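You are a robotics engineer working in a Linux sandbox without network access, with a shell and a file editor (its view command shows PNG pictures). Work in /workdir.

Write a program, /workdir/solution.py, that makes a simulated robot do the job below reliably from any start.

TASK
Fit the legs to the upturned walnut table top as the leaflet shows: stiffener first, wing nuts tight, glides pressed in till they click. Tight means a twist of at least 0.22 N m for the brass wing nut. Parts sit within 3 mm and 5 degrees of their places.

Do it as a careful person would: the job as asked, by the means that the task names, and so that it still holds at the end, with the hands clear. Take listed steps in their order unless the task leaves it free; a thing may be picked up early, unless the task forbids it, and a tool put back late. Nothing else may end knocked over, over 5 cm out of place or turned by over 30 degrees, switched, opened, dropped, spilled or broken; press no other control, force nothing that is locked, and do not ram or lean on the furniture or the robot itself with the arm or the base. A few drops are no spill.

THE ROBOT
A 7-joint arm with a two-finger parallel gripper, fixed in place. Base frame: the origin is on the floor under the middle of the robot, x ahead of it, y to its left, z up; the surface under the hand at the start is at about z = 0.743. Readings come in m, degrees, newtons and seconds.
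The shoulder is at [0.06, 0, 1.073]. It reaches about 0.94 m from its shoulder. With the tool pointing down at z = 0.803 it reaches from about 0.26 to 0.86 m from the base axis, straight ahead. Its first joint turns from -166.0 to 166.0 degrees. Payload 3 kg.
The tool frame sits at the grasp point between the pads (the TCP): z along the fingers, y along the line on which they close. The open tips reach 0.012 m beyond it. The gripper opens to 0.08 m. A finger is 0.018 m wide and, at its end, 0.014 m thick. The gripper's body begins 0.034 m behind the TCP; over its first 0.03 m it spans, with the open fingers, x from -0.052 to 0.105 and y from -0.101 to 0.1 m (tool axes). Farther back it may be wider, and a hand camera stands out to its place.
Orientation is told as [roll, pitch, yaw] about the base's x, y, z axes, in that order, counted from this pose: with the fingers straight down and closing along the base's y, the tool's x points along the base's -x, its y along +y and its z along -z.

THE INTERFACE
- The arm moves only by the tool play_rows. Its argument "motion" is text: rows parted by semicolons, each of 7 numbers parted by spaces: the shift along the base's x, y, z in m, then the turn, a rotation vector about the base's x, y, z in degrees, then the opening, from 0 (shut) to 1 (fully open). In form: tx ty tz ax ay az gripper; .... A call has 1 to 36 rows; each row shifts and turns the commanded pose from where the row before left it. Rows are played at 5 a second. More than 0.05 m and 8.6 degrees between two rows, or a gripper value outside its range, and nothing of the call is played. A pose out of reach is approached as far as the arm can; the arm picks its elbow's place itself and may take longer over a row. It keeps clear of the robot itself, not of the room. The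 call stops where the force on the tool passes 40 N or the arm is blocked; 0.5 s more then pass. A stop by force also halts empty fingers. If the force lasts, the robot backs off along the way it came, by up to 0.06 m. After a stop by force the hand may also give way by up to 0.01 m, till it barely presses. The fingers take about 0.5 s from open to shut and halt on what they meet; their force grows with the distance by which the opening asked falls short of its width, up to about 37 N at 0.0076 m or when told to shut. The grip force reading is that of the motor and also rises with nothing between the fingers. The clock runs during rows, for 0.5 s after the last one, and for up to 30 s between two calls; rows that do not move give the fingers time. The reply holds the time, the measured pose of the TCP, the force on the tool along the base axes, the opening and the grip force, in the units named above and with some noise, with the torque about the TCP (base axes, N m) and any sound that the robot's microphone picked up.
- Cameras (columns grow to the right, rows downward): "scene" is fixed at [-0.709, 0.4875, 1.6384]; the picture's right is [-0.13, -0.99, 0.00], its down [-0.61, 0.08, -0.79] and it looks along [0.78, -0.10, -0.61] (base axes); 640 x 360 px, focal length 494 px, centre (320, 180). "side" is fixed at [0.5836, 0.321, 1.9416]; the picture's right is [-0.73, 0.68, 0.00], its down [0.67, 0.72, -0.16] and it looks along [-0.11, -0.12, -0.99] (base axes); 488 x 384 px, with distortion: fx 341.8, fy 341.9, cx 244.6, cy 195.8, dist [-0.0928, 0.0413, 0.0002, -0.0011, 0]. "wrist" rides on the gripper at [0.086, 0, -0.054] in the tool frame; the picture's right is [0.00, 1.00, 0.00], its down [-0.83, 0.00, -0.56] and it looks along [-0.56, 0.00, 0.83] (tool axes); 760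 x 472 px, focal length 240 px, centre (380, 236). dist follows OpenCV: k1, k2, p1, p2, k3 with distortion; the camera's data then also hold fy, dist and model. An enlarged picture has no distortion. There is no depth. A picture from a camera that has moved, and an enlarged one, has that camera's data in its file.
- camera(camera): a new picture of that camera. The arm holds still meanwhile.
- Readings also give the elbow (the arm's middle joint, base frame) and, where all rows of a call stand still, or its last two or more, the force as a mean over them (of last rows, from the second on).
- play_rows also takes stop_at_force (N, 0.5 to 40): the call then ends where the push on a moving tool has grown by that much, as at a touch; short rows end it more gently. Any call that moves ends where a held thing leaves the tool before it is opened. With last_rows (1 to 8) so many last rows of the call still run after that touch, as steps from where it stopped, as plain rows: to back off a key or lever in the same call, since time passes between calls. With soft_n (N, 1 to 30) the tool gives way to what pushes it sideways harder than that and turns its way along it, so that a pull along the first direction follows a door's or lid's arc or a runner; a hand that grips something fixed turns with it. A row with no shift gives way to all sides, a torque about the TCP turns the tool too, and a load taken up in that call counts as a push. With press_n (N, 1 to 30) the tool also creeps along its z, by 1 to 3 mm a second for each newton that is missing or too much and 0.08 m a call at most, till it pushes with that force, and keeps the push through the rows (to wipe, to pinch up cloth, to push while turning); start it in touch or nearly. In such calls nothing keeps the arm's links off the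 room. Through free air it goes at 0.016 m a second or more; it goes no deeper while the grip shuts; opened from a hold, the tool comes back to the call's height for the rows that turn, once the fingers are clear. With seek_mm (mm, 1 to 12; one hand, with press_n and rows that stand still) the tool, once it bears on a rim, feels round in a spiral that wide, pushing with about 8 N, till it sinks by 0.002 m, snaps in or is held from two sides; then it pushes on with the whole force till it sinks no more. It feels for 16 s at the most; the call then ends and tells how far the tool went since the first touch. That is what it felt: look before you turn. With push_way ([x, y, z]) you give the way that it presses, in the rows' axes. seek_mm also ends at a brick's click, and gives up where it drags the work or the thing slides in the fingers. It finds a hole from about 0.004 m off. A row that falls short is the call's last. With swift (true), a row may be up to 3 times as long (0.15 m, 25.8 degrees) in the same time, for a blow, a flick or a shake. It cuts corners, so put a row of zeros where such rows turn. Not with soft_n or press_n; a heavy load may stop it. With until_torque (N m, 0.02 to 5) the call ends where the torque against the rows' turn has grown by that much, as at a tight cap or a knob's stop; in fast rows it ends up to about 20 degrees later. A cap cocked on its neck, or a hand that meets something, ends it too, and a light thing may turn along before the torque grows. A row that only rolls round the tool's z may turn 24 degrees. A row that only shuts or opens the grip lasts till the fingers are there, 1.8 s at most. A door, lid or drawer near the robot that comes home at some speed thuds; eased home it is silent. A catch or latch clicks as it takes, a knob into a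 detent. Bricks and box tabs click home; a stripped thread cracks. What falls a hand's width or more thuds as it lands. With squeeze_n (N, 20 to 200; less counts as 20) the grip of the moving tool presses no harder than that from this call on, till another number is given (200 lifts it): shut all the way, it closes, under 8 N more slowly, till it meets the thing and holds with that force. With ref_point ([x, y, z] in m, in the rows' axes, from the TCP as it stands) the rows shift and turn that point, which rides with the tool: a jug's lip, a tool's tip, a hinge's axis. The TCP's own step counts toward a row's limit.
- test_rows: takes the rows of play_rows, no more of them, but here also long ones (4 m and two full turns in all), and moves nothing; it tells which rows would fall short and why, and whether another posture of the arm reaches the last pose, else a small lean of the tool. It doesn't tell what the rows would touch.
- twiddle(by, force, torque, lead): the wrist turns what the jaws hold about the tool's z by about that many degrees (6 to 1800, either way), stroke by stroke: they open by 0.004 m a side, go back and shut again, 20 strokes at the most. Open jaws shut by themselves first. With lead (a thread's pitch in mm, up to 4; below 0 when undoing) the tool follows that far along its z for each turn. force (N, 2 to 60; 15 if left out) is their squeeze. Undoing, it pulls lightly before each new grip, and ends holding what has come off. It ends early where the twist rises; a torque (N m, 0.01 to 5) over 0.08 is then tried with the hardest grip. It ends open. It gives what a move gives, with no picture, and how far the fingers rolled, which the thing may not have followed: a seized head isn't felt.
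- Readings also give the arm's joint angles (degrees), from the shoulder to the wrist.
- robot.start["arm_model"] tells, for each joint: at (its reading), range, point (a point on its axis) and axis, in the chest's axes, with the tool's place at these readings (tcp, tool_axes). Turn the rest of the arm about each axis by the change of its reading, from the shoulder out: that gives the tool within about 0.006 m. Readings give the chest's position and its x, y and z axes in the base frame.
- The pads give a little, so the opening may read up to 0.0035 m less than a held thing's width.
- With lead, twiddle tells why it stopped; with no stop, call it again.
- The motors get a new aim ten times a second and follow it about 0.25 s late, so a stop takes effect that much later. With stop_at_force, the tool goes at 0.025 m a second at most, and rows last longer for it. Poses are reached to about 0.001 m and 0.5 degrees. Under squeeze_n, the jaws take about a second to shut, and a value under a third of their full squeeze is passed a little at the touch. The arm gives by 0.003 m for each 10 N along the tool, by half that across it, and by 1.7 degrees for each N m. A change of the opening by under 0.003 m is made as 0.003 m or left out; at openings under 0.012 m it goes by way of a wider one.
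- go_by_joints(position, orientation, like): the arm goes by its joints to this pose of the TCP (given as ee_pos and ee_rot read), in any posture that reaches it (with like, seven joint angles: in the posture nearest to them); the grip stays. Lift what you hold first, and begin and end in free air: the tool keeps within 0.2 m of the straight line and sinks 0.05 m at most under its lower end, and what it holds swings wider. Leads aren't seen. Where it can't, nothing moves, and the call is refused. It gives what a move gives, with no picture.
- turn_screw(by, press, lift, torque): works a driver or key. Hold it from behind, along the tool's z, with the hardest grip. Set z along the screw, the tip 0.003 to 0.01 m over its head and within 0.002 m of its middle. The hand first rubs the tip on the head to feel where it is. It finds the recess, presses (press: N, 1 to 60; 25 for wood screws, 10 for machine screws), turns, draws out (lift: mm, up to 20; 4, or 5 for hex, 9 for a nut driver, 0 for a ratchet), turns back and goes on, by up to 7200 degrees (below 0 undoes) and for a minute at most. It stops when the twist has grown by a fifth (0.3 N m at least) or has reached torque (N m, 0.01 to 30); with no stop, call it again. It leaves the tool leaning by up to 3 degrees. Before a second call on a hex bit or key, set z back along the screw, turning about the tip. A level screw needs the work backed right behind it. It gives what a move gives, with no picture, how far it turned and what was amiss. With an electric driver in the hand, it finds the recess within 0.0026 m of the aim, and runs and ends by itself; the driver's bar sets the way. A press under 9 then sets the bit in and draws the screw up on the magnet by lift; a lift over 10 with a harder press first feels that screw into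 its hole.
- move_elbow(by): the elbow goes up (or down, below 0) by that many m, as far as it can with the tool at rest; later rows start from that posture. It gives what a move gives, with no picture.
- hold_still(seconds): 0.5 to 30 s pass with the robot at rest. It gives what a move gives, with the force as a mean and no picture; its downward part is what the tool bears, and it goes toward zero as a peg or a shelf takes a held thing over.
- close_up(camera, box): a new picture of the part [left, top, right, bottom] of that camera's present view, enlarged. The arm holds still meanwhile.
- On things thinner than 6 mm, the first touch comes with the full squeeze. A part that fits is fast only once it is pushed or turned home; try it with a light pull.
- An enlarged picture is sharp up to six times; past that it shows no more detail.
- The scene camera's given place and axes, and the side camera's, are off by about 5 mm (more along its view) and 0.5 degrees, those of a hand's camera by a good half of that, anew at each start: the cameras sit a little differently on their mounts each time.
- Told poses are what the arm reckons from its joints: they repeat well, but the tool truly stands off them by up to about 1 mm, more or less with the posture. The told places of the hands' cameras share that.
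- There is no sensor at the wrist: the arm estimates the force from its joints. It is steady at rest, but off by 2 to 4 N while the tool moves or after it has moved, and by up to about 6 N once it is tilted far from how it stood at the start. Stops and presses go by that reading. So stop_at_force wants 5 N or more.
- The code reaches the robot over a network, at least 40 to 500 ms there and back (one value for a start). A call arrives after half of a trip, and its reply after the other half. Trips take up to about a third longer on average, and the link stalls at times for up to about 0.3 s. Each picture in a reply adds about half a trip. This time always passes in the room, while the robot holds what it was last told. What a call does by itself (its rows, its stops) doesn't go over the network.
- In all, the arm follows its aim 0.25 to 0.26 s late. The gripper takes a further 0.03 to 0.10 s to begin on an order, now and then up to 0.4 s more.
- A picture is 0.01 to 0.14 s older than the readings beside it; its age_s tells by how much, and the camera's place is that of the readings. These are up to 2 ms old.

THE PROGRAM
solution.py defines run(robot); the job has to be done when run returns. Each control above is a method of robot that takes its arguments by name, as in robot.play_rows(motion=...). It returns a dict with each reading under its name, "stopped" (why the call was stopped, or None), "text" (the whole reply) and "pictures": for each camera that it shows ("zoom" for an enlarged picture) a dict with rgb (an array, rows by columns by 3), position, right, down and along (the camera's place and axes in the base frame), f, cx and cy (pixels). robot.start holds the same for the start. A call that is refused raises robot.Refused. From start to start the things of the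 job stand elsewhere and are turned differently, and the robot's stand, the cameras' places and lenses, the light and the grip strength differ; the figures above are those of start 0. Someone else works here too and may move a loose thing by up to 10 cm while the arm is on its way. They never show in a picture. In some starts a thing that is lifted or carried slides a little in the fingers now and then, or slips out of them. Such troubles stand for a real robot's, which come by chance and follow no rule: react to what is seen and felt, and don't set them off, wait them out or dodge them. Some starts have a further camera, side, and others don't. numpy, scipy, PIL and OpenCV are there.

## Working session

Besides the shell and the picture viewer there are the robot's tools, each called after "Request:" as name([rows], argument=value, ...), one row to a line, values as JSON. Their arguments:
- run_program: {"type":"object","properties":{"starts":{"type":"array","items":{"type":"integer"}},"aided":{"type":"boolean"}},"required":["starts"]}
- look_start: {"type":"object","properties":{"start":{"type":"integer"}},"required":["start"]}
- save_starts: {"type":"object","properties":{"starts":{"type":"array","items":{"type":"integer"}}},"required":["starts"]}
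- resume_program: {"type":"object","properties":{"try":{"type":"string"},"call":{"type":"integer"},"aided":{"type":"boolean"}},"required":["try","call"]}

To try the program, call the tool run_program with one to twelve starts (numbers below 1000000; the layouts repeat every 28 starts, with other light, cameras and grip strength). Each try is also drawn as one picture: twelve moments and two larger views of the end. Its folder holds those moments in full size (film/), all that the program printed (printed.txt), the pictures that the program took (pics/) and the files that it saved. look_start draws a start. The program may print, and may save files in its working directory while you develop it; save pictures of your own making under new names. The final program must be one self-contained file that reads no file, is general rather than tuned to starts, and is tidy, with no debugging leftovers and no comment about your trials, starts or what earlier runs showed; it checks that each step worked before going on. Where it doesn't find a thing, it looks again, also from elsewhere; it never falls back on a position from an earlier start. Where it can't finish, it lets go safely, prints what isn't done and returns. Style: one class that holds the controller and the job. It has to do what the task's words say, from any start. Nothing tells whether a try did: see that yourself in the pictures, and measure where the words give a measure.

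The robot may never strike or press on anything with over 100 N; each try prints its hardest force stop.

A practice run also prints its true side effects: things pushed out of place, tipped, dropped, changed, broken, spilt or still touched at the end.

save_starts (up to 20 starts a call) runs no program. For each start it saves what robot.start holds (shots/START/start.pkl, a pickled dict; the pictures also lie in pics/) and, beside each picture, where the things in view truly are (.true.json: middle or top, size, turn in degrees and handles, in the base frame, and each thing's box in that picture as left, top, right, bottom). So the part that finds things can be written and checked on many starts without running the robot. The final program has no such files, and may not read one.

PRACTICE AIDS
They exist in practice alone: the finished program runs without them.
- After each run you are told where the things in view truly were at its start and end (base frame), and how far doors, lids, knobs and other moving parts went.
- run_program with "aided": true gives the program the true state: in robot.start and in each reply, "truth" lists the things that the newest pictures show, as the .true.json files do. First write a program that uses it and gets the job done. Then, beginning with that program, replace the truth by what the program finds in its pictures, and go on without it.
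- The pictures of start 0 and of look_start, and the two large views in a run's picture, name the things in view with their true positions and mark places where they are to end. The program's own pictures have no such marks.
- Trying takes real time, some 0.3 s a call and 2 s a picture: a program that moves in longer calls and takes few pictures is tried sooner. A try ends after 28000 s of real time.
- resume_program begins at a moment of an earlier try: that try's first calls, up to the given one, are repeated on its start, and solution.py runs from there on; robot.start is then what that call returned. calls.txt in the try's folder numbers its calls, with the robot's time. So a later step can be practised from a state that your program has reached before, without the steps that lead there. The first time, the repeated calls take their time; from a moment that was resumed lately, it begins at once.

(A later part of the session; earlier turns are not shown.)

```bash
cd /workdir; cat src/head.py src/geo.py src/parts.py src/vis.py
```

```text
from contextlib import suppress
from itertools import groupby, product
from types import SimpleNamespace as Record

import cv2
import numpy as np
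from scipy.spatial import ConvexHull
from scipy.spatial.transform import Rotation

# ---------------------------------------------------------------- poses

X, Y, Z = np.eye(3)
FINGERS_DOWN = np.diag([-1.0, 1.0, -1.0])


def unit(vector):
    return vector / (np.linalg.norm(vector, axis=-1, keepdims=True) + 1e-12)


def wrap(degrees, period=360.0):
    return (degrees + period / 2) % period - period / 2


def turn(axis, degrees):
    return Rotation.from_rotvec(np.asarray(axis) * degrees, degrees=True).as_matrix()


def turn_vector(rotation):
    return Rotation.from_matrix(rotation).as_rotvec(degrees=True)


def pose(position=(0, 0, 0), rotation=np.eye(3)):
    result = np.eye(4)
    result[:3, :3], result[:3, 3] = rotation, position
    return result


def level(position, yaw):
    return pose(position, turn(Z, yaw))


def inverse(place):
    return pose(-place[:3, :3].T @ place[:3, 3], place[:3, :3].T)


def apply(place, points):
    return np.asarray(points) @ place[:3, :3].T + place[:3, 3]


def shifted(place, shift):
    return pose(place[:3, 3] + shift, place[:3, :3])


def spun(place, yaw):
    """The pose turned about its own z."""
    return place @ pose(rotation=turn(Z, yaw))


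def nudged(place, change):
    """The pose moved by change[:3] and turned by change[3:] (degrees) about its own origin."""
    return pose(place[:3, 3] + change[:3], turn(change[3:], 1.0) @ place[:3, :3])


def change_between(start, end):
    return np.r_[end[:3, 3] - start[:3, 3], turn_vector(end[:3, :3] @ start[:3, :3].T)]


def heading(vector):
    return np.degrees(np.arctan2(vector[1], vector[0]))


def toward(degrees):
    return np.array([np.cos(np.radians(degrees)), np.sin(np.radians(degrees)), 0.0])


def angle_between(first, second):
    return np.degrees(np.arccos(np.clip(unit(first) @ unit(second), -1, 1)))


def aligning(source, target):
    """The least rotation that takes one direction into another."""
    return turn(unit(np.cross(source, target)), angle_between(source, target))


# ---------------------------------------------------------------- shapes
# A shape has edge samples (point, tangent, normals of the two faces that meet there),
# round walls (x, y, radius, low, high) whose outline depends on the eye, and convex
# solids (corners, planes and whether parts may lie on them) that hide what is behind them.

def shape(edges=(), walls=(), solids=()):
    return Record(edges=np.array(edges, float).reshape(-1, 4, 3), walls=list(walls), solids=list(solids))


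def joined(*shapes):
    return shape(np.concatenate([part.edges for part in shapes]),
                 [wall for part in shapes for wall in part.walls],
                 [solid for part in shapes for solid in part.solids])


def solid_of(corners, bears=False):
    return Record(corners=corners, planes=np.unique(ConvexHull(corners).equations.round(7), axis=0), bears=bears)


def box(low, high, bears=False):
    return solid_of(corners_of(low, high), bears)


def placed(place, solids):
    return [Record(corners=apply(place, solid.corners), planes=solid.planes @ inverse(place), bears=solid.bears)
            for solid in solids]


def skin_of(hulls, spacing):
    """Points all over the surfaces of convex bodies, each given by its corners."""
    points = []
    for corners in hulls:
        for first, second, third in corners[ConvexHull(corners).simplices]:
            longest = np.linalg.norm([second - first, third - second, first - third], axis=1).max()
            shares = np.linspace(0, 1, int(longest / spacing) + 2)
            out, across = (values.reshape(-1, 1) for values in np.meshgrid(shares, shares))
            points.append(first + out * (second - first + across * (third - second)))
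    points = np.vstack([*hulls, *points])
    return points[np.unique((points / spacing).round(), axis=0, return_index=True)[1]]


def corners_of(low, high):
    return np.array(list(product(*zip(low, high))), float)


def line(start, end, first_face, second_face, count):
    start, end = np.array(start, float), np.array(end, float)
    return shape([[start + (end - start) * share, unit(end - start), first_face, second_face]
                  for share in np.linspace(0, 1, count + 2)[1:-1]])


def ring(radius, height, first_face, second_face, at=(0, 0), count=32):
    """A circle round z; each face is given by its normal as (outward, upward)."""
    rays = [toward(angle) for angle in np.arange(count) * 360 / count]
    return shape([[ray * radius + (*at, height), np.cross(Z, ray), ray * first_face[0] + Z * first_face[1],
                   ray * second_face[0] + Z * second_face[1]] for ray in rays])


def hole(radius, height, at=(0, 0), facing=1, count=20):
    return ring(radius, height, (0, facing), (0, facing), at, count)


def drum(radius, low, high, at=(0, 0), bevel=0.0, count=32):
    """An upright cylinder with bevelled rims."""
    steps = [(radius - bevel, low, (0, -1), (1, -1)), (radius, low + bevel, (1, -1), (1, 0)),
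             (radius, high - bevel, (1, 0), (1, 1)), (radius - bevel, high, (1, 1), (0, 1))]
    if not bevel:
        steps = [(radius, low, (0, -1), (1, 0)), (radius, high, (1, 0), (0, 1))]
    rims = joined(*[ring(*step, at, count) for step in steps])
    return shape(rims.edges, [(*at, radius, low + bevel, high - bevel)], [solid_of(rims.edges[:, 0])])


def prism(outline, low, high, counts, rotation=np.eye(3)):
    """A convex outline (anticlockwise) drawn out along z; counts: samples on each side, then on each upright."""
    corners = np.column_stack([outline, np.zeros(len(outline))])
    sides = list(zip(corners, np.roll(corners, -1, axis=0)))
    faces = [unit(np.cross(end - start, Z)) for start, end in sides]
    lines = []
    for index, (start, end) in enumerate(sides):
        lines += [line(start + low * Z, end + low * Z, faces[index], -Z, counts[index]),
                  line(start + high * Z, end + high * Z, faces[index], Z, counts[index]),
                  line(start + low * Z, start + high * Z, faces[index], faces[index - 1], counts[-1])]
    solid = solid_of(np.vstack([corners + low * Z, corners + high * Z]) @ rotation.T)
    return shape(joined(*lines).edges @ rotation.T, solids=[solid])


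def block(low, high, counts):
    outline = [(low[0], low[1]), (high[0], low[1]), (high[0], high[1]), (low[0], high[1])]
    return prism(outline, low[2], high[2], [*counts[:2], *counts])


def slot(half_x, half_y, height, counts):
    corners = [(-half_x, -half_y, height), (half_x, -half_y, height), (half_x, half_y, height),
               (-half_x, half_y, height)]
    return joined(*[line(corners[i], corners[(i + 1) % 4], Z, Z, counts[i % 2]) for i in range(4)])


def samples_of(model, eye):
    """The edge samples together with the outlines of the round walls, as seen from the eye."""
    found = [model.edges]
    for x, y, radius, low, high in model.walls:
        offset = eye[:2] - (x, y)
        spread = np.degrees(np.arccos(min(1.0, radius / (np.linalg.norm(offset) + 1e-9))))
        for side in (-1, 1):
            outline = np.tile([toward(heading(offset) + side * spread) * radius + (x, y, 0), Z,
                               toward(heading(offset)), toward(heading(offset))], (5, 1, 1))
            outline[:, 0, 2] = np.linspace(low, high, 7)[1:-1]
            found.append(outline)
    return np.concatenate(found)


def hidden(points, eye, solids, skin=0.0002):
    """Which points have one of the solids between them and the eye."""
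    rays = eye - points
    result = np.zeros(len(points), bool)
    for solid in solids:
        outside = points @ solid.planes[:, :3].T + solid.planes[:, 3] + skin
        rate = rays @ solid.planes[:, :3].T
        crossing = -outside / np.where(np.abs(rate) < 1e-12, 1e-12, rate)
        enter = np.where(rate <= -1e-12, crossing, 0).max(axis=1)
        leave = np.where(rate > -1e-12, crossing, 1).min(axis=1)
        result |= np.minimum(leave, 1) > np.maximum(enter, 0)
    return result


# ---------------------------------------------------------------- the parts (m, each in its own axes)

STUDS = [np.array([x, y, 0.0]) for x in (-0.145, 0.145) for y in (-0.04, 0.04)]
BENCH, STUD_HEIGHT, TOP_HEIGHT, RIDGE_HEIGHT = 0.74, 0.020, 0.031, 0.026
PLATE, LEG_HEIGHT, LEG_SPAN = 0.004, 0.120, 0.126
BAR = [(-0.0062, 0), (0.0062, 0), (0.007, 0.0008), (0.007, 0.0132), (0.0062, 0.014), (-0.0062, 0.014),
       (-0.007, 0.0132), (-0.007, 0.0008)]
WING = [(0.006, 0.0018), (0.0135, 0.0042), (0.0194, 0.013), (0.0177, 0.0198), (0.0119, 0.0202), (0.0061, 0.0099)]


def top_shape():
    """The walnut top, counted from its upper face, with the groove, the studs and the rim of its mat."""
    pieces = [slot(0.1522, 0.0076, 0, (60, 6)), slot(0.2, 0.1448, 0, (40, 30))]
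    for stud in STUDS:
        shank = drum(0.0039, 0, STUD_HEIGHT - 0.001, stud[:2])
        pieces.append(shape(hole(0.003, STUD_HEIGHT, stud[:2]).edges, shank.walls, shank.solids))
    for side in (-1, 1):
        pieces += [shape(solids=[box((-0.21, side * 0.145, -TOP_HEIGHT), (0.21, side * 0.156, -0.028))]),
                   shape(solids=[box((side * 0.2, -0.156, -TOP_HEIGHT), (side * 0.211, 0.156, -0.028))])]
    return joined(*pieces, shape(solids=[box((-0.2, -0.145, -0.028), (0.2, 0.145, -0.001), bears=True)]))


def holder_shape():
    model = joined(block((-0.052, -0.12, 0), (0.052, 0.12, 0.018), (14, 30, 2)),
                   block((0.0235, -0.115, 0.018), (0.0325, 0.115, RIDGE_HEIGHT), (2, 24, 1)),
                   *[hole(0.004, 0.018, (-0.028, y)) for y in (-0.09, -0.03, 0.03, 0.09)])
    for solid in model.solids:
        solid.bears = True
    return model


def frame_shape():
    pieces = [block((-0.0238, -0.1278, 0), (0.0238, 0.1278, PLATE), (8, 30, 1))]
    pieces[0].solids[0].bears = True
    slant = [(0.0973, PLATE), (0.1187, PLATE), (LEG_SPAN + 0.0107, 0.108), (LEG_SPAN - 0.0107, 0.108)]
    for side in (-1, 1):
        middle = np.array([0, side * LEG_SPAN, 0])
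        pieces += [prism(slant, -0.0107, 0.0107, [3, 14, 3, 14, 3], turn(Z, 90 * side) @ turn(X, 90)),
                   block(middle + (-0.0107, -0.0107, 0.108), middle + (0.0107, 0.0107, LEG_HEIGHT), (8, 8, 2)),
                   hole(0.004, LEG_HEIGHT, middle[:2]), hole(0.005, PLATE, (0, side * 0.04))]
    return joined(*pieces)


SHAPES = {
    "top": top_shape(),
    "holder": holder_shape(),
    "leaflet": joined(prism([(-0.21, 0.006), (0.21, 0.006), (0.21, 0.303), (-0.21, 0.303)], -0.002, 0,
                            [30, 20, 30, 20, 1], turn(X, 60)), shape(solids=[box((-0.21, 0, 0), (0.21, 0.15, 0.005))])),
    "stiffener": prism(BAR, -0.1497, 0.1497, [8, 0] * 4 + [12], turn(unit(X + Y + Z), 120)),
    "frame": frame_shape(),
    "washer": joined(drum(0.012, 0, 0.002), hole(0.0043, 0.002), hole(0.0043, 0, facing=-1)),
    "nut": joined(drum(0.008, 0, 0.010), hole(0.0043, 0.010), hole(0.0043, 0, facing=-1),
                  *[prism(WING, -0.0018, 0.0018, [4] * 6 + [1], turn(Z, yaw) @ turn(X, 90)) for yaw in (0, 180)]),
    "glide": joined(drum(0.013, 0.010, 0.021, bevel=0.0012), drum(0.0037, 0, 0.0112, bevel=0.001, count=16)),
}
CORNERS = {kind: np.vstack([solid.corners for solid in model.solids]) for kind, model in SHAPES.items()}
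COUNTS = {"frame": 2, "stiffener": 1, "glide": 4, "nut": 4, "washer": 4}
SMALL = ("washer", "nut", "glide")

# The attitudes in which a part can lie on a flat surface, upright first, each with the turn after which it repeats.
RESTS = {
    "stiffener": [(np.eye(3), 180)],
    "frame": [(np.eye(3), 180)],
    "washer": [(np.eye(3), 1)],
    "nut": [(np.eye(3), 180), (turn(X, 180), 180), (turn(X, 121), 360),
            *((turn(Y, roll) @ turn(X, 90), 360) for roll in (-19, 0, 19))],
    "glide": [(np.eye(3), 1), (turn(X, 180), 1), (turn(X, 90), 360), (turn(X, 48), 360)],
}

# Further attitudes, of parts that have fallen over or onto the edge of something.
ASKEW = {
    "stiffener": [(turn(Y, pitch) @ turn(X, roll), 180) for pitch in range(-28, 29, 4) for roll in (-30, 0, 30)],
    "washer": [(turn(X, tilt), 360) for tilt in (9, 18, 28, 40, 54, 70)],
    "nut": [(turn(toward(way), 17) @ rotation, 360) for rotation, _ in RESTS["nut"][::2] for way in (0, 90, 180, 270)],
    "glide": [(turn(X, tilt), 360) for tilt in (15, 32, 68, 108, 126, 144, 162)],
}
CENTRES = {"stiffener": 0.007 * Z, "frame": PLATE * Z, "washer": 0.001 * Z, "nut": 0.009 * Z, "glide": 0.014 * Z}


def seats_in_order():
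    """The seats as the leaflet orders them, each with its pose on the top or on the frame that fills its host."""
    def seat(kind, position, host=None):
        return Record(kind=kind, place=pose(position), host=host, part=None, done=False)

    frames = [seat("frame", (x, 0, 0)) for x in (-0.145, 0.145)]
    return [seat("stiffener", (0, 0, -0.014)), *frames,
            *(seat("washer", stud + PLATE * Z) for stud in STUDS),
            *(seat("nut", stud + (PLATE + 0.002) * Z) for stud in STUDS),
            *(seat("glide", (0, y, LEG_HEIGHT - 0.010), frame) for frame in frames for y in (LEG_SPAN, -LEG_SPAN))]


def resting(kind, rotation, centre, height):
    """The pose of a part that lies on a surface of this height, its centre over this point."""
    return pose((*(centre - rotation @ CENTRES[kind])[:2], height - (CORNERS[kind] @ rotation[2]).min()), rotation)


def middle_of(thing):
    return apply(thing.place, CORNERS[thing.kind]).mean(axis=0)


def distance_to(thing, point):
    return np.linalg.norm(apply(thing.place, CORNERS[thing.kind]) - point, axis=1).min()


def tilt_of(place):
    return angle_between(place[:3, 2], Z)


def finger_solids(width):
    """Both fingers in the tool's axes, a little enlarged but for their gripping faces."""
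    pad = corners_of((-0.0098, 0.0, -0.0085), (0.0098, 0.0155, 0.013))
    shank = np.vstack([corners_of((-0.0105, 0.006, -0.006), (0.0105, 0.017, -0.005)),
                       corners_of((-0.012, 0.012, -0.046), (0.012, 0.036, -0.030))])
    return [(piece + (0, width / 2, 0)) * (1, side, 1) for piece in (pad, shank) for side in (-1, 1)]


def hand_solids(width):
    """All of the hand that the wrist camera sees."""
    return [*map(solid_of, finger_solids(width)), box((-0.022, -0.102, -0.05), (0.022, 0.102, -0.034))]


# ---------------------------------------------------------------- fitting shapes to pictures
# A view has an image, a lens (f, cx, cy), the camera's pose and the solids of the hand.

def view_of(picture):
    axes = Rotation.from_matrix(np.transpose([picture[name] for name in ("right", "down", "along")]))
    return Record(image=cv2.GaussianBlur(picture["rgb"].astype(np.float32), (0, 0), 0.8),
                  f=picture["f"], centre=np.array([picture["cx"], picture["cy"]]) - 0.5,
                  camera=pose(picture["position"], axes.as_matrix()), blinds=[])


def pixels_of(view, in_camera):
    depth = np.maximum(in_camera[..., 2:], 1e-3)
    return in_camera[..., :2] / depth * view.f + view.centre


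def drawn(model, in_camera, view):
    """Where a shape's edge samples fall in the picture, and the unit normals of the edges there."""
    samples = samples_of(model, inverse(in_camera)[:3, 3])
    spots = pixels_of(view, apply(in_camera, samples[:, 0]))
    along = unit(pixels_of(view, apply(in_camera, samples[:, 0] + 1e-4 * samples[:, 1])) - spots)
    return spots, along[:, ::-1] * (1, -1)


def in_sight(model, in_camera, view):
    eye = inverse(in_camera)[:3, 3]
    samples = samples_of(model, eye)
    rays = unit(eye - samples[:, 0])
    points = apply(in_camera, samples[:, 0])
    spots = pixels_of(view, points)
    seen = (np.einsum("nfk,nk->nf", samples[:, 2:], rays).max(axis=1) > 0.03) & (points[:, 2] > 0.02)
    seen &= np.all((spots > 4) & (spots < np.array(view.image.shape[1::-1]) - 5), axis=1)
    seen[seen] = ~hidden(samples[seen, 0], eye, model.solids)
    seen[seen] = ~hidden(points[seen], np.zeros(3), view.blinds)
    return seen


def colours_at(image, spots):
    grid = spots.astype(np.float32)
    return cv2.remap(image, grid[..., 0], grid[..., 1], cv2.INTER_LINEAR, borderMode=cv2.BORDER_REPLICATE)


def edges_near(view, spots, normals, reach):
    """For each sample, the signed distance in pixels to the likeliest edge, and that edge's clearness."""
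    steps = np.arange(-reach - 2, reach + 2.1, 0.5)
    across = spots[:, None] + steps[:, None] * normals[:, None]
    along = (normals[:, ::-1] * (1, -1))[:, None]
    profile = np.mean([colours_at(view.image, across + offset * along) for offset in (-2, 0, 2)], axis=0)
    slope = np.linalg.norm(profile[:, 4:] - profile[:, :-4], axis=2)
    clear = slope / (profile[:, 2:-2].mean(axis=2) + 40)
    steps = steps[2:-2]
    peak = np.zeros(slope.shape, bool)
    peak[:, 1:-1] = (slope[:, 1:-1] >= slope[:, :-2]) & (slope[:, 1:-1] > slope[:, 2:])
    merit = peak * clear / (clear + 0.12) * np.exp(-0.7 * (steps / reach) ** 2)
    rows, best = np.arange(len(spots)), np.clip(merit.argmax(axis=1), 1, len(steps) - 2)
    before, middle, after = (slope[rows, best + offset] for offset in (-1, 0, 1))
    fine = np.clip(0.25 * (before - after) / np.minimum(before - 2 * middle + after, -1e-6), -0.25, 0.25)
    return steps[best] + fine, np.clip((clear[rows, best] - 0.03) / 0.09, 0, 1) * peak[rows, best]


def fit_edges(views, staged, slack, reaches=(8, 5, 3, 2, 2)):
    """Find the changes (about as large as slack) with which staged(changes, view), a shape and its pose
    in the camera, lies on the pictures' edges. Also tells what share of the samples found an edge."""
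    slack = np.array(slack, float)
    free = np.flatnonzero(slack)
    changes, support = np.zeros(len(slack)), 0.0
    for reach in reaches:
        slopes, gaps, trust = [], [], []
        for view in views:
            model, place = staged(changes, view)
            seen = in_sight(model, place, view)
            if not seen.any():
                continue
            spots, normals = (values[seen] for values in drawn(model, place, view))
            gap, clear = edges_near(view, spots, normals, reach)
            tried = [drawn(*staged(changes + 0.01 * slack * (np.arange(len(slack)) == index), view), view)[0]
                     for index in free]
            slopes.append(100 * np.einsum("pnk,nk->np", np.array(tried)[:, seen] - spots, normals))
            gaps.append(gap)
            trust.append(clear)
        if not gaps:
            return changes, 0.0
        slopes, gaps, trust = map(np.concatenate, (slopes, gaps, trust))
        step = np.zeros(len(free))
        for width in np.geomspace(reach, max(0.6, reach / 5), 6):
            weight = trust / (1 + ((gaps - slopes @ step) / width) ** 2) ** 2 / (4 * width ** 2)
            step = np.linalg.solve(slopes.T * weight @ slopes + np.eye(len(free)),
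                                   slopes.T * weight @ gaps - changes[free] / slack[free])
        changes[free] += step * slack[free]
        support = float(np.mean(trust * (np.abs(gaps - slopes @ step) < 1.5)))
    return changes, support
```

```bash
cd /workdir; cat src/find.py
```

```text
# ---------------------------------------------------------------- finding things in pictures

SEARCHED = (0.72, 0.36)


def silhouette(view, solids):
    """The pixels that these solids, given in the camera's axes, take up."""
    mask = np.zeros(view.image.shape[:2], np.uint8)
    for solid in solids:
        ahead = solid.corners[:, 2] > 0.02
        front, back = solid.corners[ahead][:, None], solid.corners[~ahead]
        cuts = front + (back - front) * (front[..., 2:] - 0.02) / (front[..., 2:] - back[:, 2:])
        if ahead.any():
            spots = pixels_of(view, np.vstack([front[:, 0], cuts.reshape(-1, 3)]))
            cv2.fillConvexPoly(mask, cv2.convexHull(spots.round().astype(np.int32)), 1)
    return mask


def uncovered(view, solids):
    """The pixels that these solids leave free; those on which parts may lie don't count."""
    return cv2.dilate(silhouette(view, [solid for solid in solids if not solid.bears]), np.ones((5, 5), np.uint8)) ^ 1


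def floor_plan(view, plane, half, cell):
    """What a view shows of a plane (given as a pose), as seen from straight above, and where it shows it."""
    x, y = np.meshgrid(*(np.arange(-reach, reach + cell / 2, cell) for reach in half))
    in_camera = apply(inverse(view.camera) @ plane, np.stack([x, y, 0 * x], axis=-1))
    spots = pixels_of(view, in_camera)
    shown = (in_camera[..., 2] > 0.02) & np.all((spots > 0) & (spots < view.image.shape[1::-1]), axis=-1)
    return colours_at(view.image, spots), shown & (colours_at(uncovered(view, view.blinds), spots) == 1)


def contrasts(values, shown, inner, outer, cell, yaws):
    """By how much a rectangle stands out from the band round it, for each of its yaws and each cell."""
    cells = int(np.hypot(*outer) / cell) + 1
    offsets = np.stack(np.meshgrid(*[np.arange(-cells, cells + 1) * cell] * 2), axis=-1)
    layers = np.dstack([values * shown, shown]).astype(np.float32)
    scores = []
    for yaw in yaws:
        local = np.abs(offsets @ turn(Z, yaw)[:2, :2])
        inside = np.all(local <= inner, axis=-1)
        sums = [cv2.filter2D(layers, -1, (mask / mask.sum()).astype(np.float32), borderType=cv2.BORDER_CONSTANT)
                for mask in (inside, np.all(local <= outer, axis=-1) & ~inside)]
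        within, around = (total[..., 0] / np.maximum(total[..., 1], 0.02) for total in sums)
        scores.append((within - around) * np.sqrt(np.clip(np.minimum(sums[0][..., 1], sums[1][..., 1]), 0, 1)))
    return np.array(scores)


def peaks_of(scores, plane, half, cell, yaws, count, apart):
    """The highest scores, no two of them close together, each with its pose on the plane."""
    best, peaks = scores.max(axis=0), []
    for _ in range(count):
        row, column = np.unravel_index(best.argmax(), best.shape)
        place = level((column * cell - half[0], row * cell - half[1], 0), yaws[scores[:, row, column].argmax()])
        peaks.append((best[row, column], plane @ place))
        cv2.circle(best, (int(column), int(row)), int(apart / cell), -1.0, -1)
    return peaks


def top_guesses(views):
    """Likely poses of the walnut top, a rectangle that is redder than its surroundings."""
    plane, half, cell, yaws = pose((0.2, 0, BENCH + TOP_HEIGHT)), (0.9, 0.9), 0.008, np.arange(0, 180, 3)
    scores = 0
    for view in views:
        colours, shown = floor_plan(view, plane, half, cell)
        red = np.log(colours[..., 0] + 12) - np.log(colours[..., 1] + 12)
        red = np.clip(red - np.median(red[shown]), -0.05, 0.25)
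        scores = scores + contrasts(red, shown, (0.2, 0.145), (0.24, 0.185), cell, yaws)
    return [place for _, place in peaks_of(scores, plane, half, cell, yaws, 3, 0.25)]


def colour_clue(kind, colours, walnut):
    """How well each colour suits that kind of thing, from 0 to 1, judged against the walnut's colour."""
    logs = np.log(colours + 12) - np.log(walnut + 12)
    blue, bright = logs[..., 2] - logs[..., 0], logs[..., 1]
    if kind == "nut":
        return np.clip((-0.1 - blue) / 0.2, 0, 1)
    if kind in ("top", "holder", "bench"):
        return np.clip((0.18 - abs(blue - 0.03)) / 0.06, 0, 1)
    if kind == "frame":
        blue = blue + 0.3 * np.maximum(0, -0.35 - bright)
    lit = {"frame": 0.1 - bright, "stiffener": bright + 0.6, "glide": bright + 0.1}.get(kind, bright + 0.35)
    return np.clip((blue - 0.14) / 0.12, 0, 1) * np.clip(lit / 0.2, 0, 1)


def bench_outline(view, plane, walnut):
    """Corners of the part of the wooden bench that the view shows, in the plane's axes."""
    colours, shown = floor_plan(view, plane, SEARCHED, 0.004)
    wood = cv2.morphologyEx(np.uint8(shown & (colour_clue("bench", colours, walnut) > 0.9)), cv2.MORPH_OPEN,
                            np.ones((5, 5), np.uint8))
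    return cv2.convexHull(cv2.findNonZero(wood))[:, 0] * 0.004 - SEARCHED if wood.any() else np.zeros((0, 2))


def blobs_of(kind, view, plane, outline, walnut, last_seen):
    """Poses on the plane, within the outline, where something has the colour and size of that kind of part;
    the clearest first, and those near the point where such a part was last seen, if there is one."""
    cell, yaws, inner, outer, apart = 0.002, [0], (0.009, 0.009), (0.024, 0.024), 0.025
    if kind in ("stiffener", "frame"):
        cell, yaws, apart = 0.004, np.arange(0, 180, 3), 0.08
        inner, outer = ((0.148, 0.006), (0.17, 0.022)) if kind == "stiffener" else ((0.022, 0.135), (0.04, 0.155))
    colours, shown = floor_plan(view, plane, SEARCHED, cell)
    bench = cv2.fillConvexPoly(np.zeros(shown.shape, np.uint8), np.int32((outline + SEARCHED) / cell), 1)
    bench = cv2.erode(bench, np.ones((int(0.02 / cell),) * 2, np.uint8))
    scores = contrasts(colour_clue(kind, colours, walnut) * bench, shown, inner, outer, cell, yaws)
    peaks = [(score - (0 if last_seen is None else 2 * np.linalg.norm(place[:2, 3] - last_seen[:2])), place)
             for score, place in peaks_of(scores, plane, SEARCHED, cell, yaws, 12, apart) if score > 0.2]
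    return [place for _, place in sorted(peaks, key=lambda peak: -peak[0])]


def fallen_frames(view, chart, plane, outline, walnut, near):
    """Poses near a point, in any attitude, in which a frame that rests on the charted things covers the most
    of its colour within the bench's outline, and little else."""
    bench = Record(corners=apply(inverse(view.camera) @ plane, np.pad(outline, ((0, 0), (0, 1)))))
    clue = np.minimum(colour_clue("frame", view.image, walnut) - 0.5, silhouette(view, [bench]))
    clue = cv2.resize(np.float32(clue * (silhouette(view, view.blinds) ^ 1)), None, fx=0.4, fy=0.4,
                      interpolation=cv2.INTER_AREA)
    middle, chance = CORNERS["frame"].mean(axis=0), np.random.default_rng(0)
    points = np.vstack([CORNERS["frame"], SHAPES["frame"].edges[::6, 0]]) - middle

    def covered(blocks):
        mask = np.zeros(clue.shape, np.float32)
        for spots in blocks:
            cv2.fillConvexPoly(mask, cv2.convexHull(spots), 1.0, shift=2)
        return np.vdot(mask, clue)

    # A trial is the x and y of the frame's middle, and its roll, pitch and yaw.
    spread = np.array([0.16, 0.16, 125, 8, 90])
    trials = np.r_[near[:2], 0, 0, 0] + spread * chance.uniform(-1, 1, (30000, 5))
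    for scatter in np.geomspace(0.02, 0.002, 12):
        turns = Rotation.from_euler("yxz", trials[:, 2:], degrees=True).as_matrix()
        centres = trials[:, :3] * (1, 1, 0)
        lying = points @ turns.transpose(0, 2, 1) + centres[:, None]
        under = chart.heights[BARE][cells_of(lying.reshape(-1, 3))].reshape(len(trials), -1)
        centres[:, 2] = (under - lying[..., 2]).max(axis=1)
        corners = lying[:, :len(CORNERS["frame"])] + centres[:, None] * Z
        spots = np.clip(1.6 * pixels_of(view, apply(inverse(view.camera), corners)) - 0.7, -4000, 4000)
        order = np.argsort([-covered(blocks) for blocks in np.int32(spots).reshape(len(trials), -1, 8, 2)])
        best = order[np.sort(np.unique(np.round(trials[order, 2::2] / 30), axis=0, return_index=True)[1])][:24]
        varied = trials[best] + scatter * np.array([1, 1, 800, 250, 400]) * chance.normal(size=(100, len(best), 5))
        trials = np.vstack([trials[best], *varied])
    return [pose(centres[index], turns[index]) @ pose(-middle) for index in best[:8]]


def buried(view, thing):
    """Whether much of a thing would lie inside the things that the view knows of, or most of it behind them."""
    points = apply(inverse(view.camera) @ thing.place, SHAPES[thing.kind].edges[:, 0])
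    depths = [(points @ solid.planes[:, :3].T + solid.planes[:, 3]).max(axis=1) for solid in view.blinds]
    return (np.mean(np.min(depths, axis=0) < -0.001) > 0.2
            or hidden(points, np.zeros(3), view.blinds, 0.001).mean() > 0.7)


def colour_match(view, kind, place, walnut):
    """The share of a thing that the view shows, and how well that coincides with a patch of its colour."""
    in_camera = inverse(view.camera) @ place
    points = apply(in_camera, SHAPES[kind].edges[:, 0])
    inside = silhouette(view, placed(in_camera, SHAPES[kind].solids))
    free = uncovered(view, [solid for solid in view.blinds if hidden(points, np.zeros(3), [solid], 0.001).any()])
    band = 2 * int(0.005 * view.f / np.linalg.norm(in_camera[:3, 3])) + 3
    around = cv2.dilate(inside, np.ones((band, band), np.uint8)) & uncovered(view, view.blinds)
    judged = (inside & free | around) == 1
    clue, inside = colour_clue(kind, view.image[judged], walnut), inside[judged]
    shown = cv2.remap(free, pixels_of(view, points).astype(np.float32)[None], None, cv2.INTER_NEAREST).mean()
    return Record(shown=shown, overlap=float((clue * inside).sum() / (np.maximum(clue, inside).sum() + 1)))


def edge_layers(view, spread):
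    """How clear the picture's edges are in each of 12 directions, each edge widened by so many pixels."""
    slopes = np.stack([cv2.Sobel(view.image, -1, *order) / 4 for order in ((1, 0), (0, 1))], axis=-1)
    strength = np.linalg.norm(slopes, axis=-1)
    steepest = np.take_along_axis(slopes, strength.argmax(axis=-1)[..., None, None], axis=2)[:, :, 0]
    clear = np.clip((np.linalg.norm(strength, axis=-1) / (view.image.mean(axis=-1) + 40) - 0.03) / 0.12, 0, 1)
    facing = np.degrees(np.arctan2(steepest[..., 1], steepest[..., 0]))
    kernel = np.ones((2 * spread + 1,) * 2, np.uint8)
    return np.array([cv2.dilate(clear * (np.abs(wrap(facing - 15 * index, 180)) < 15), kernel) for index in range(12)])


def search_edges(view, model, places, reach, step, ways):
    """Slide the shape two ways from each of these poses; gives where each lies best on the edges, best first."""
    offsets = np.array(list(product(np.arange(-reach, reach + step / 2, step), repeat=2))) @ ways
    distance = np.linalg.norm(places[0][:3, 3] - view.camera[:3, 3])
    layers = edge_layers(view, int(np.ceil(0.5 * step * view.f / distance)))
    found = []
    for place in places:
        in_camera = inverse(view.camera) @ place
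        seen = in_sight(model, in_camera, view)
        if seen.sum() < 12:
            continue
        normals = drawn(model, in_camera, view)[1][seen]
        points = apply(in_camera, samples_of(model, inverse(in_camera)[:3, 3])[seen, 0])
        spots = pixels_of(view, points + (offsets @ view.camera[:3, :3])[:, None]).round().astype(int)
        columns, rows = np.clip(spots, 0, np.array(view.image.shape[1::-1]) - 1).T
        facing = (np.degrees(np.arctan2(normals[:, 1], normals[:, 0])) / 15).round().astype(int) % 12
        scores = layers[facing[:, None], rows, columns].sum(axis=0) / (seen.sum() + 6)
        scores -= 0.02 * np.linalg.norm(offsets, axis=1) / reach
        found.append((scores.max(), shifted(place, offsets[scores.argmax()])))
    return [place for _, place in sorted(found, key=lambda entry: -entry[0])]


def fit_pose(views, kind, place, slack, reaches, pivot=None):
    """Fit a thing's shape to the views; the slack of its pose is counted in the pivot's axes, if there is one."""
    pivot = pose(place[:3, 3]) if pivot is None else pivot

    def moved(change):
        return pivot @ nudged(np.eye(4), change) @ inverse(pivot) @ place

    def staged(change, view):
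        return SHAPES[kind], inverse(view.camera) @ moved(change)

    change, support = fit_edges(views, staged, slack, reaches)
    return Record(kind=kind, place=moved(change), support=support)


def fits_of(views, kind, guesses, reach, step, slack, count, pivot=None):
    """Fit a thing from the most promising guesses, each slid along those of the first two axes that have slack."""
    pixels = 2 * step * views[0].f / np.linalg.norm(guesses[0][:3, 3] - views[0].camera[:3, 3])
    ways = (np.eye(4) if pivot is None else pivot)[:3, :2] * np.sign(slack[:2])
    return [fit_pose(views, kind, start, slack, np.geomspace(max(pixels, 5), 2, 5).round(), pivot)
            for start in search_edges(views[0], SHAPES[kind], guesses, reach, step, ways.T)[:count]]
```

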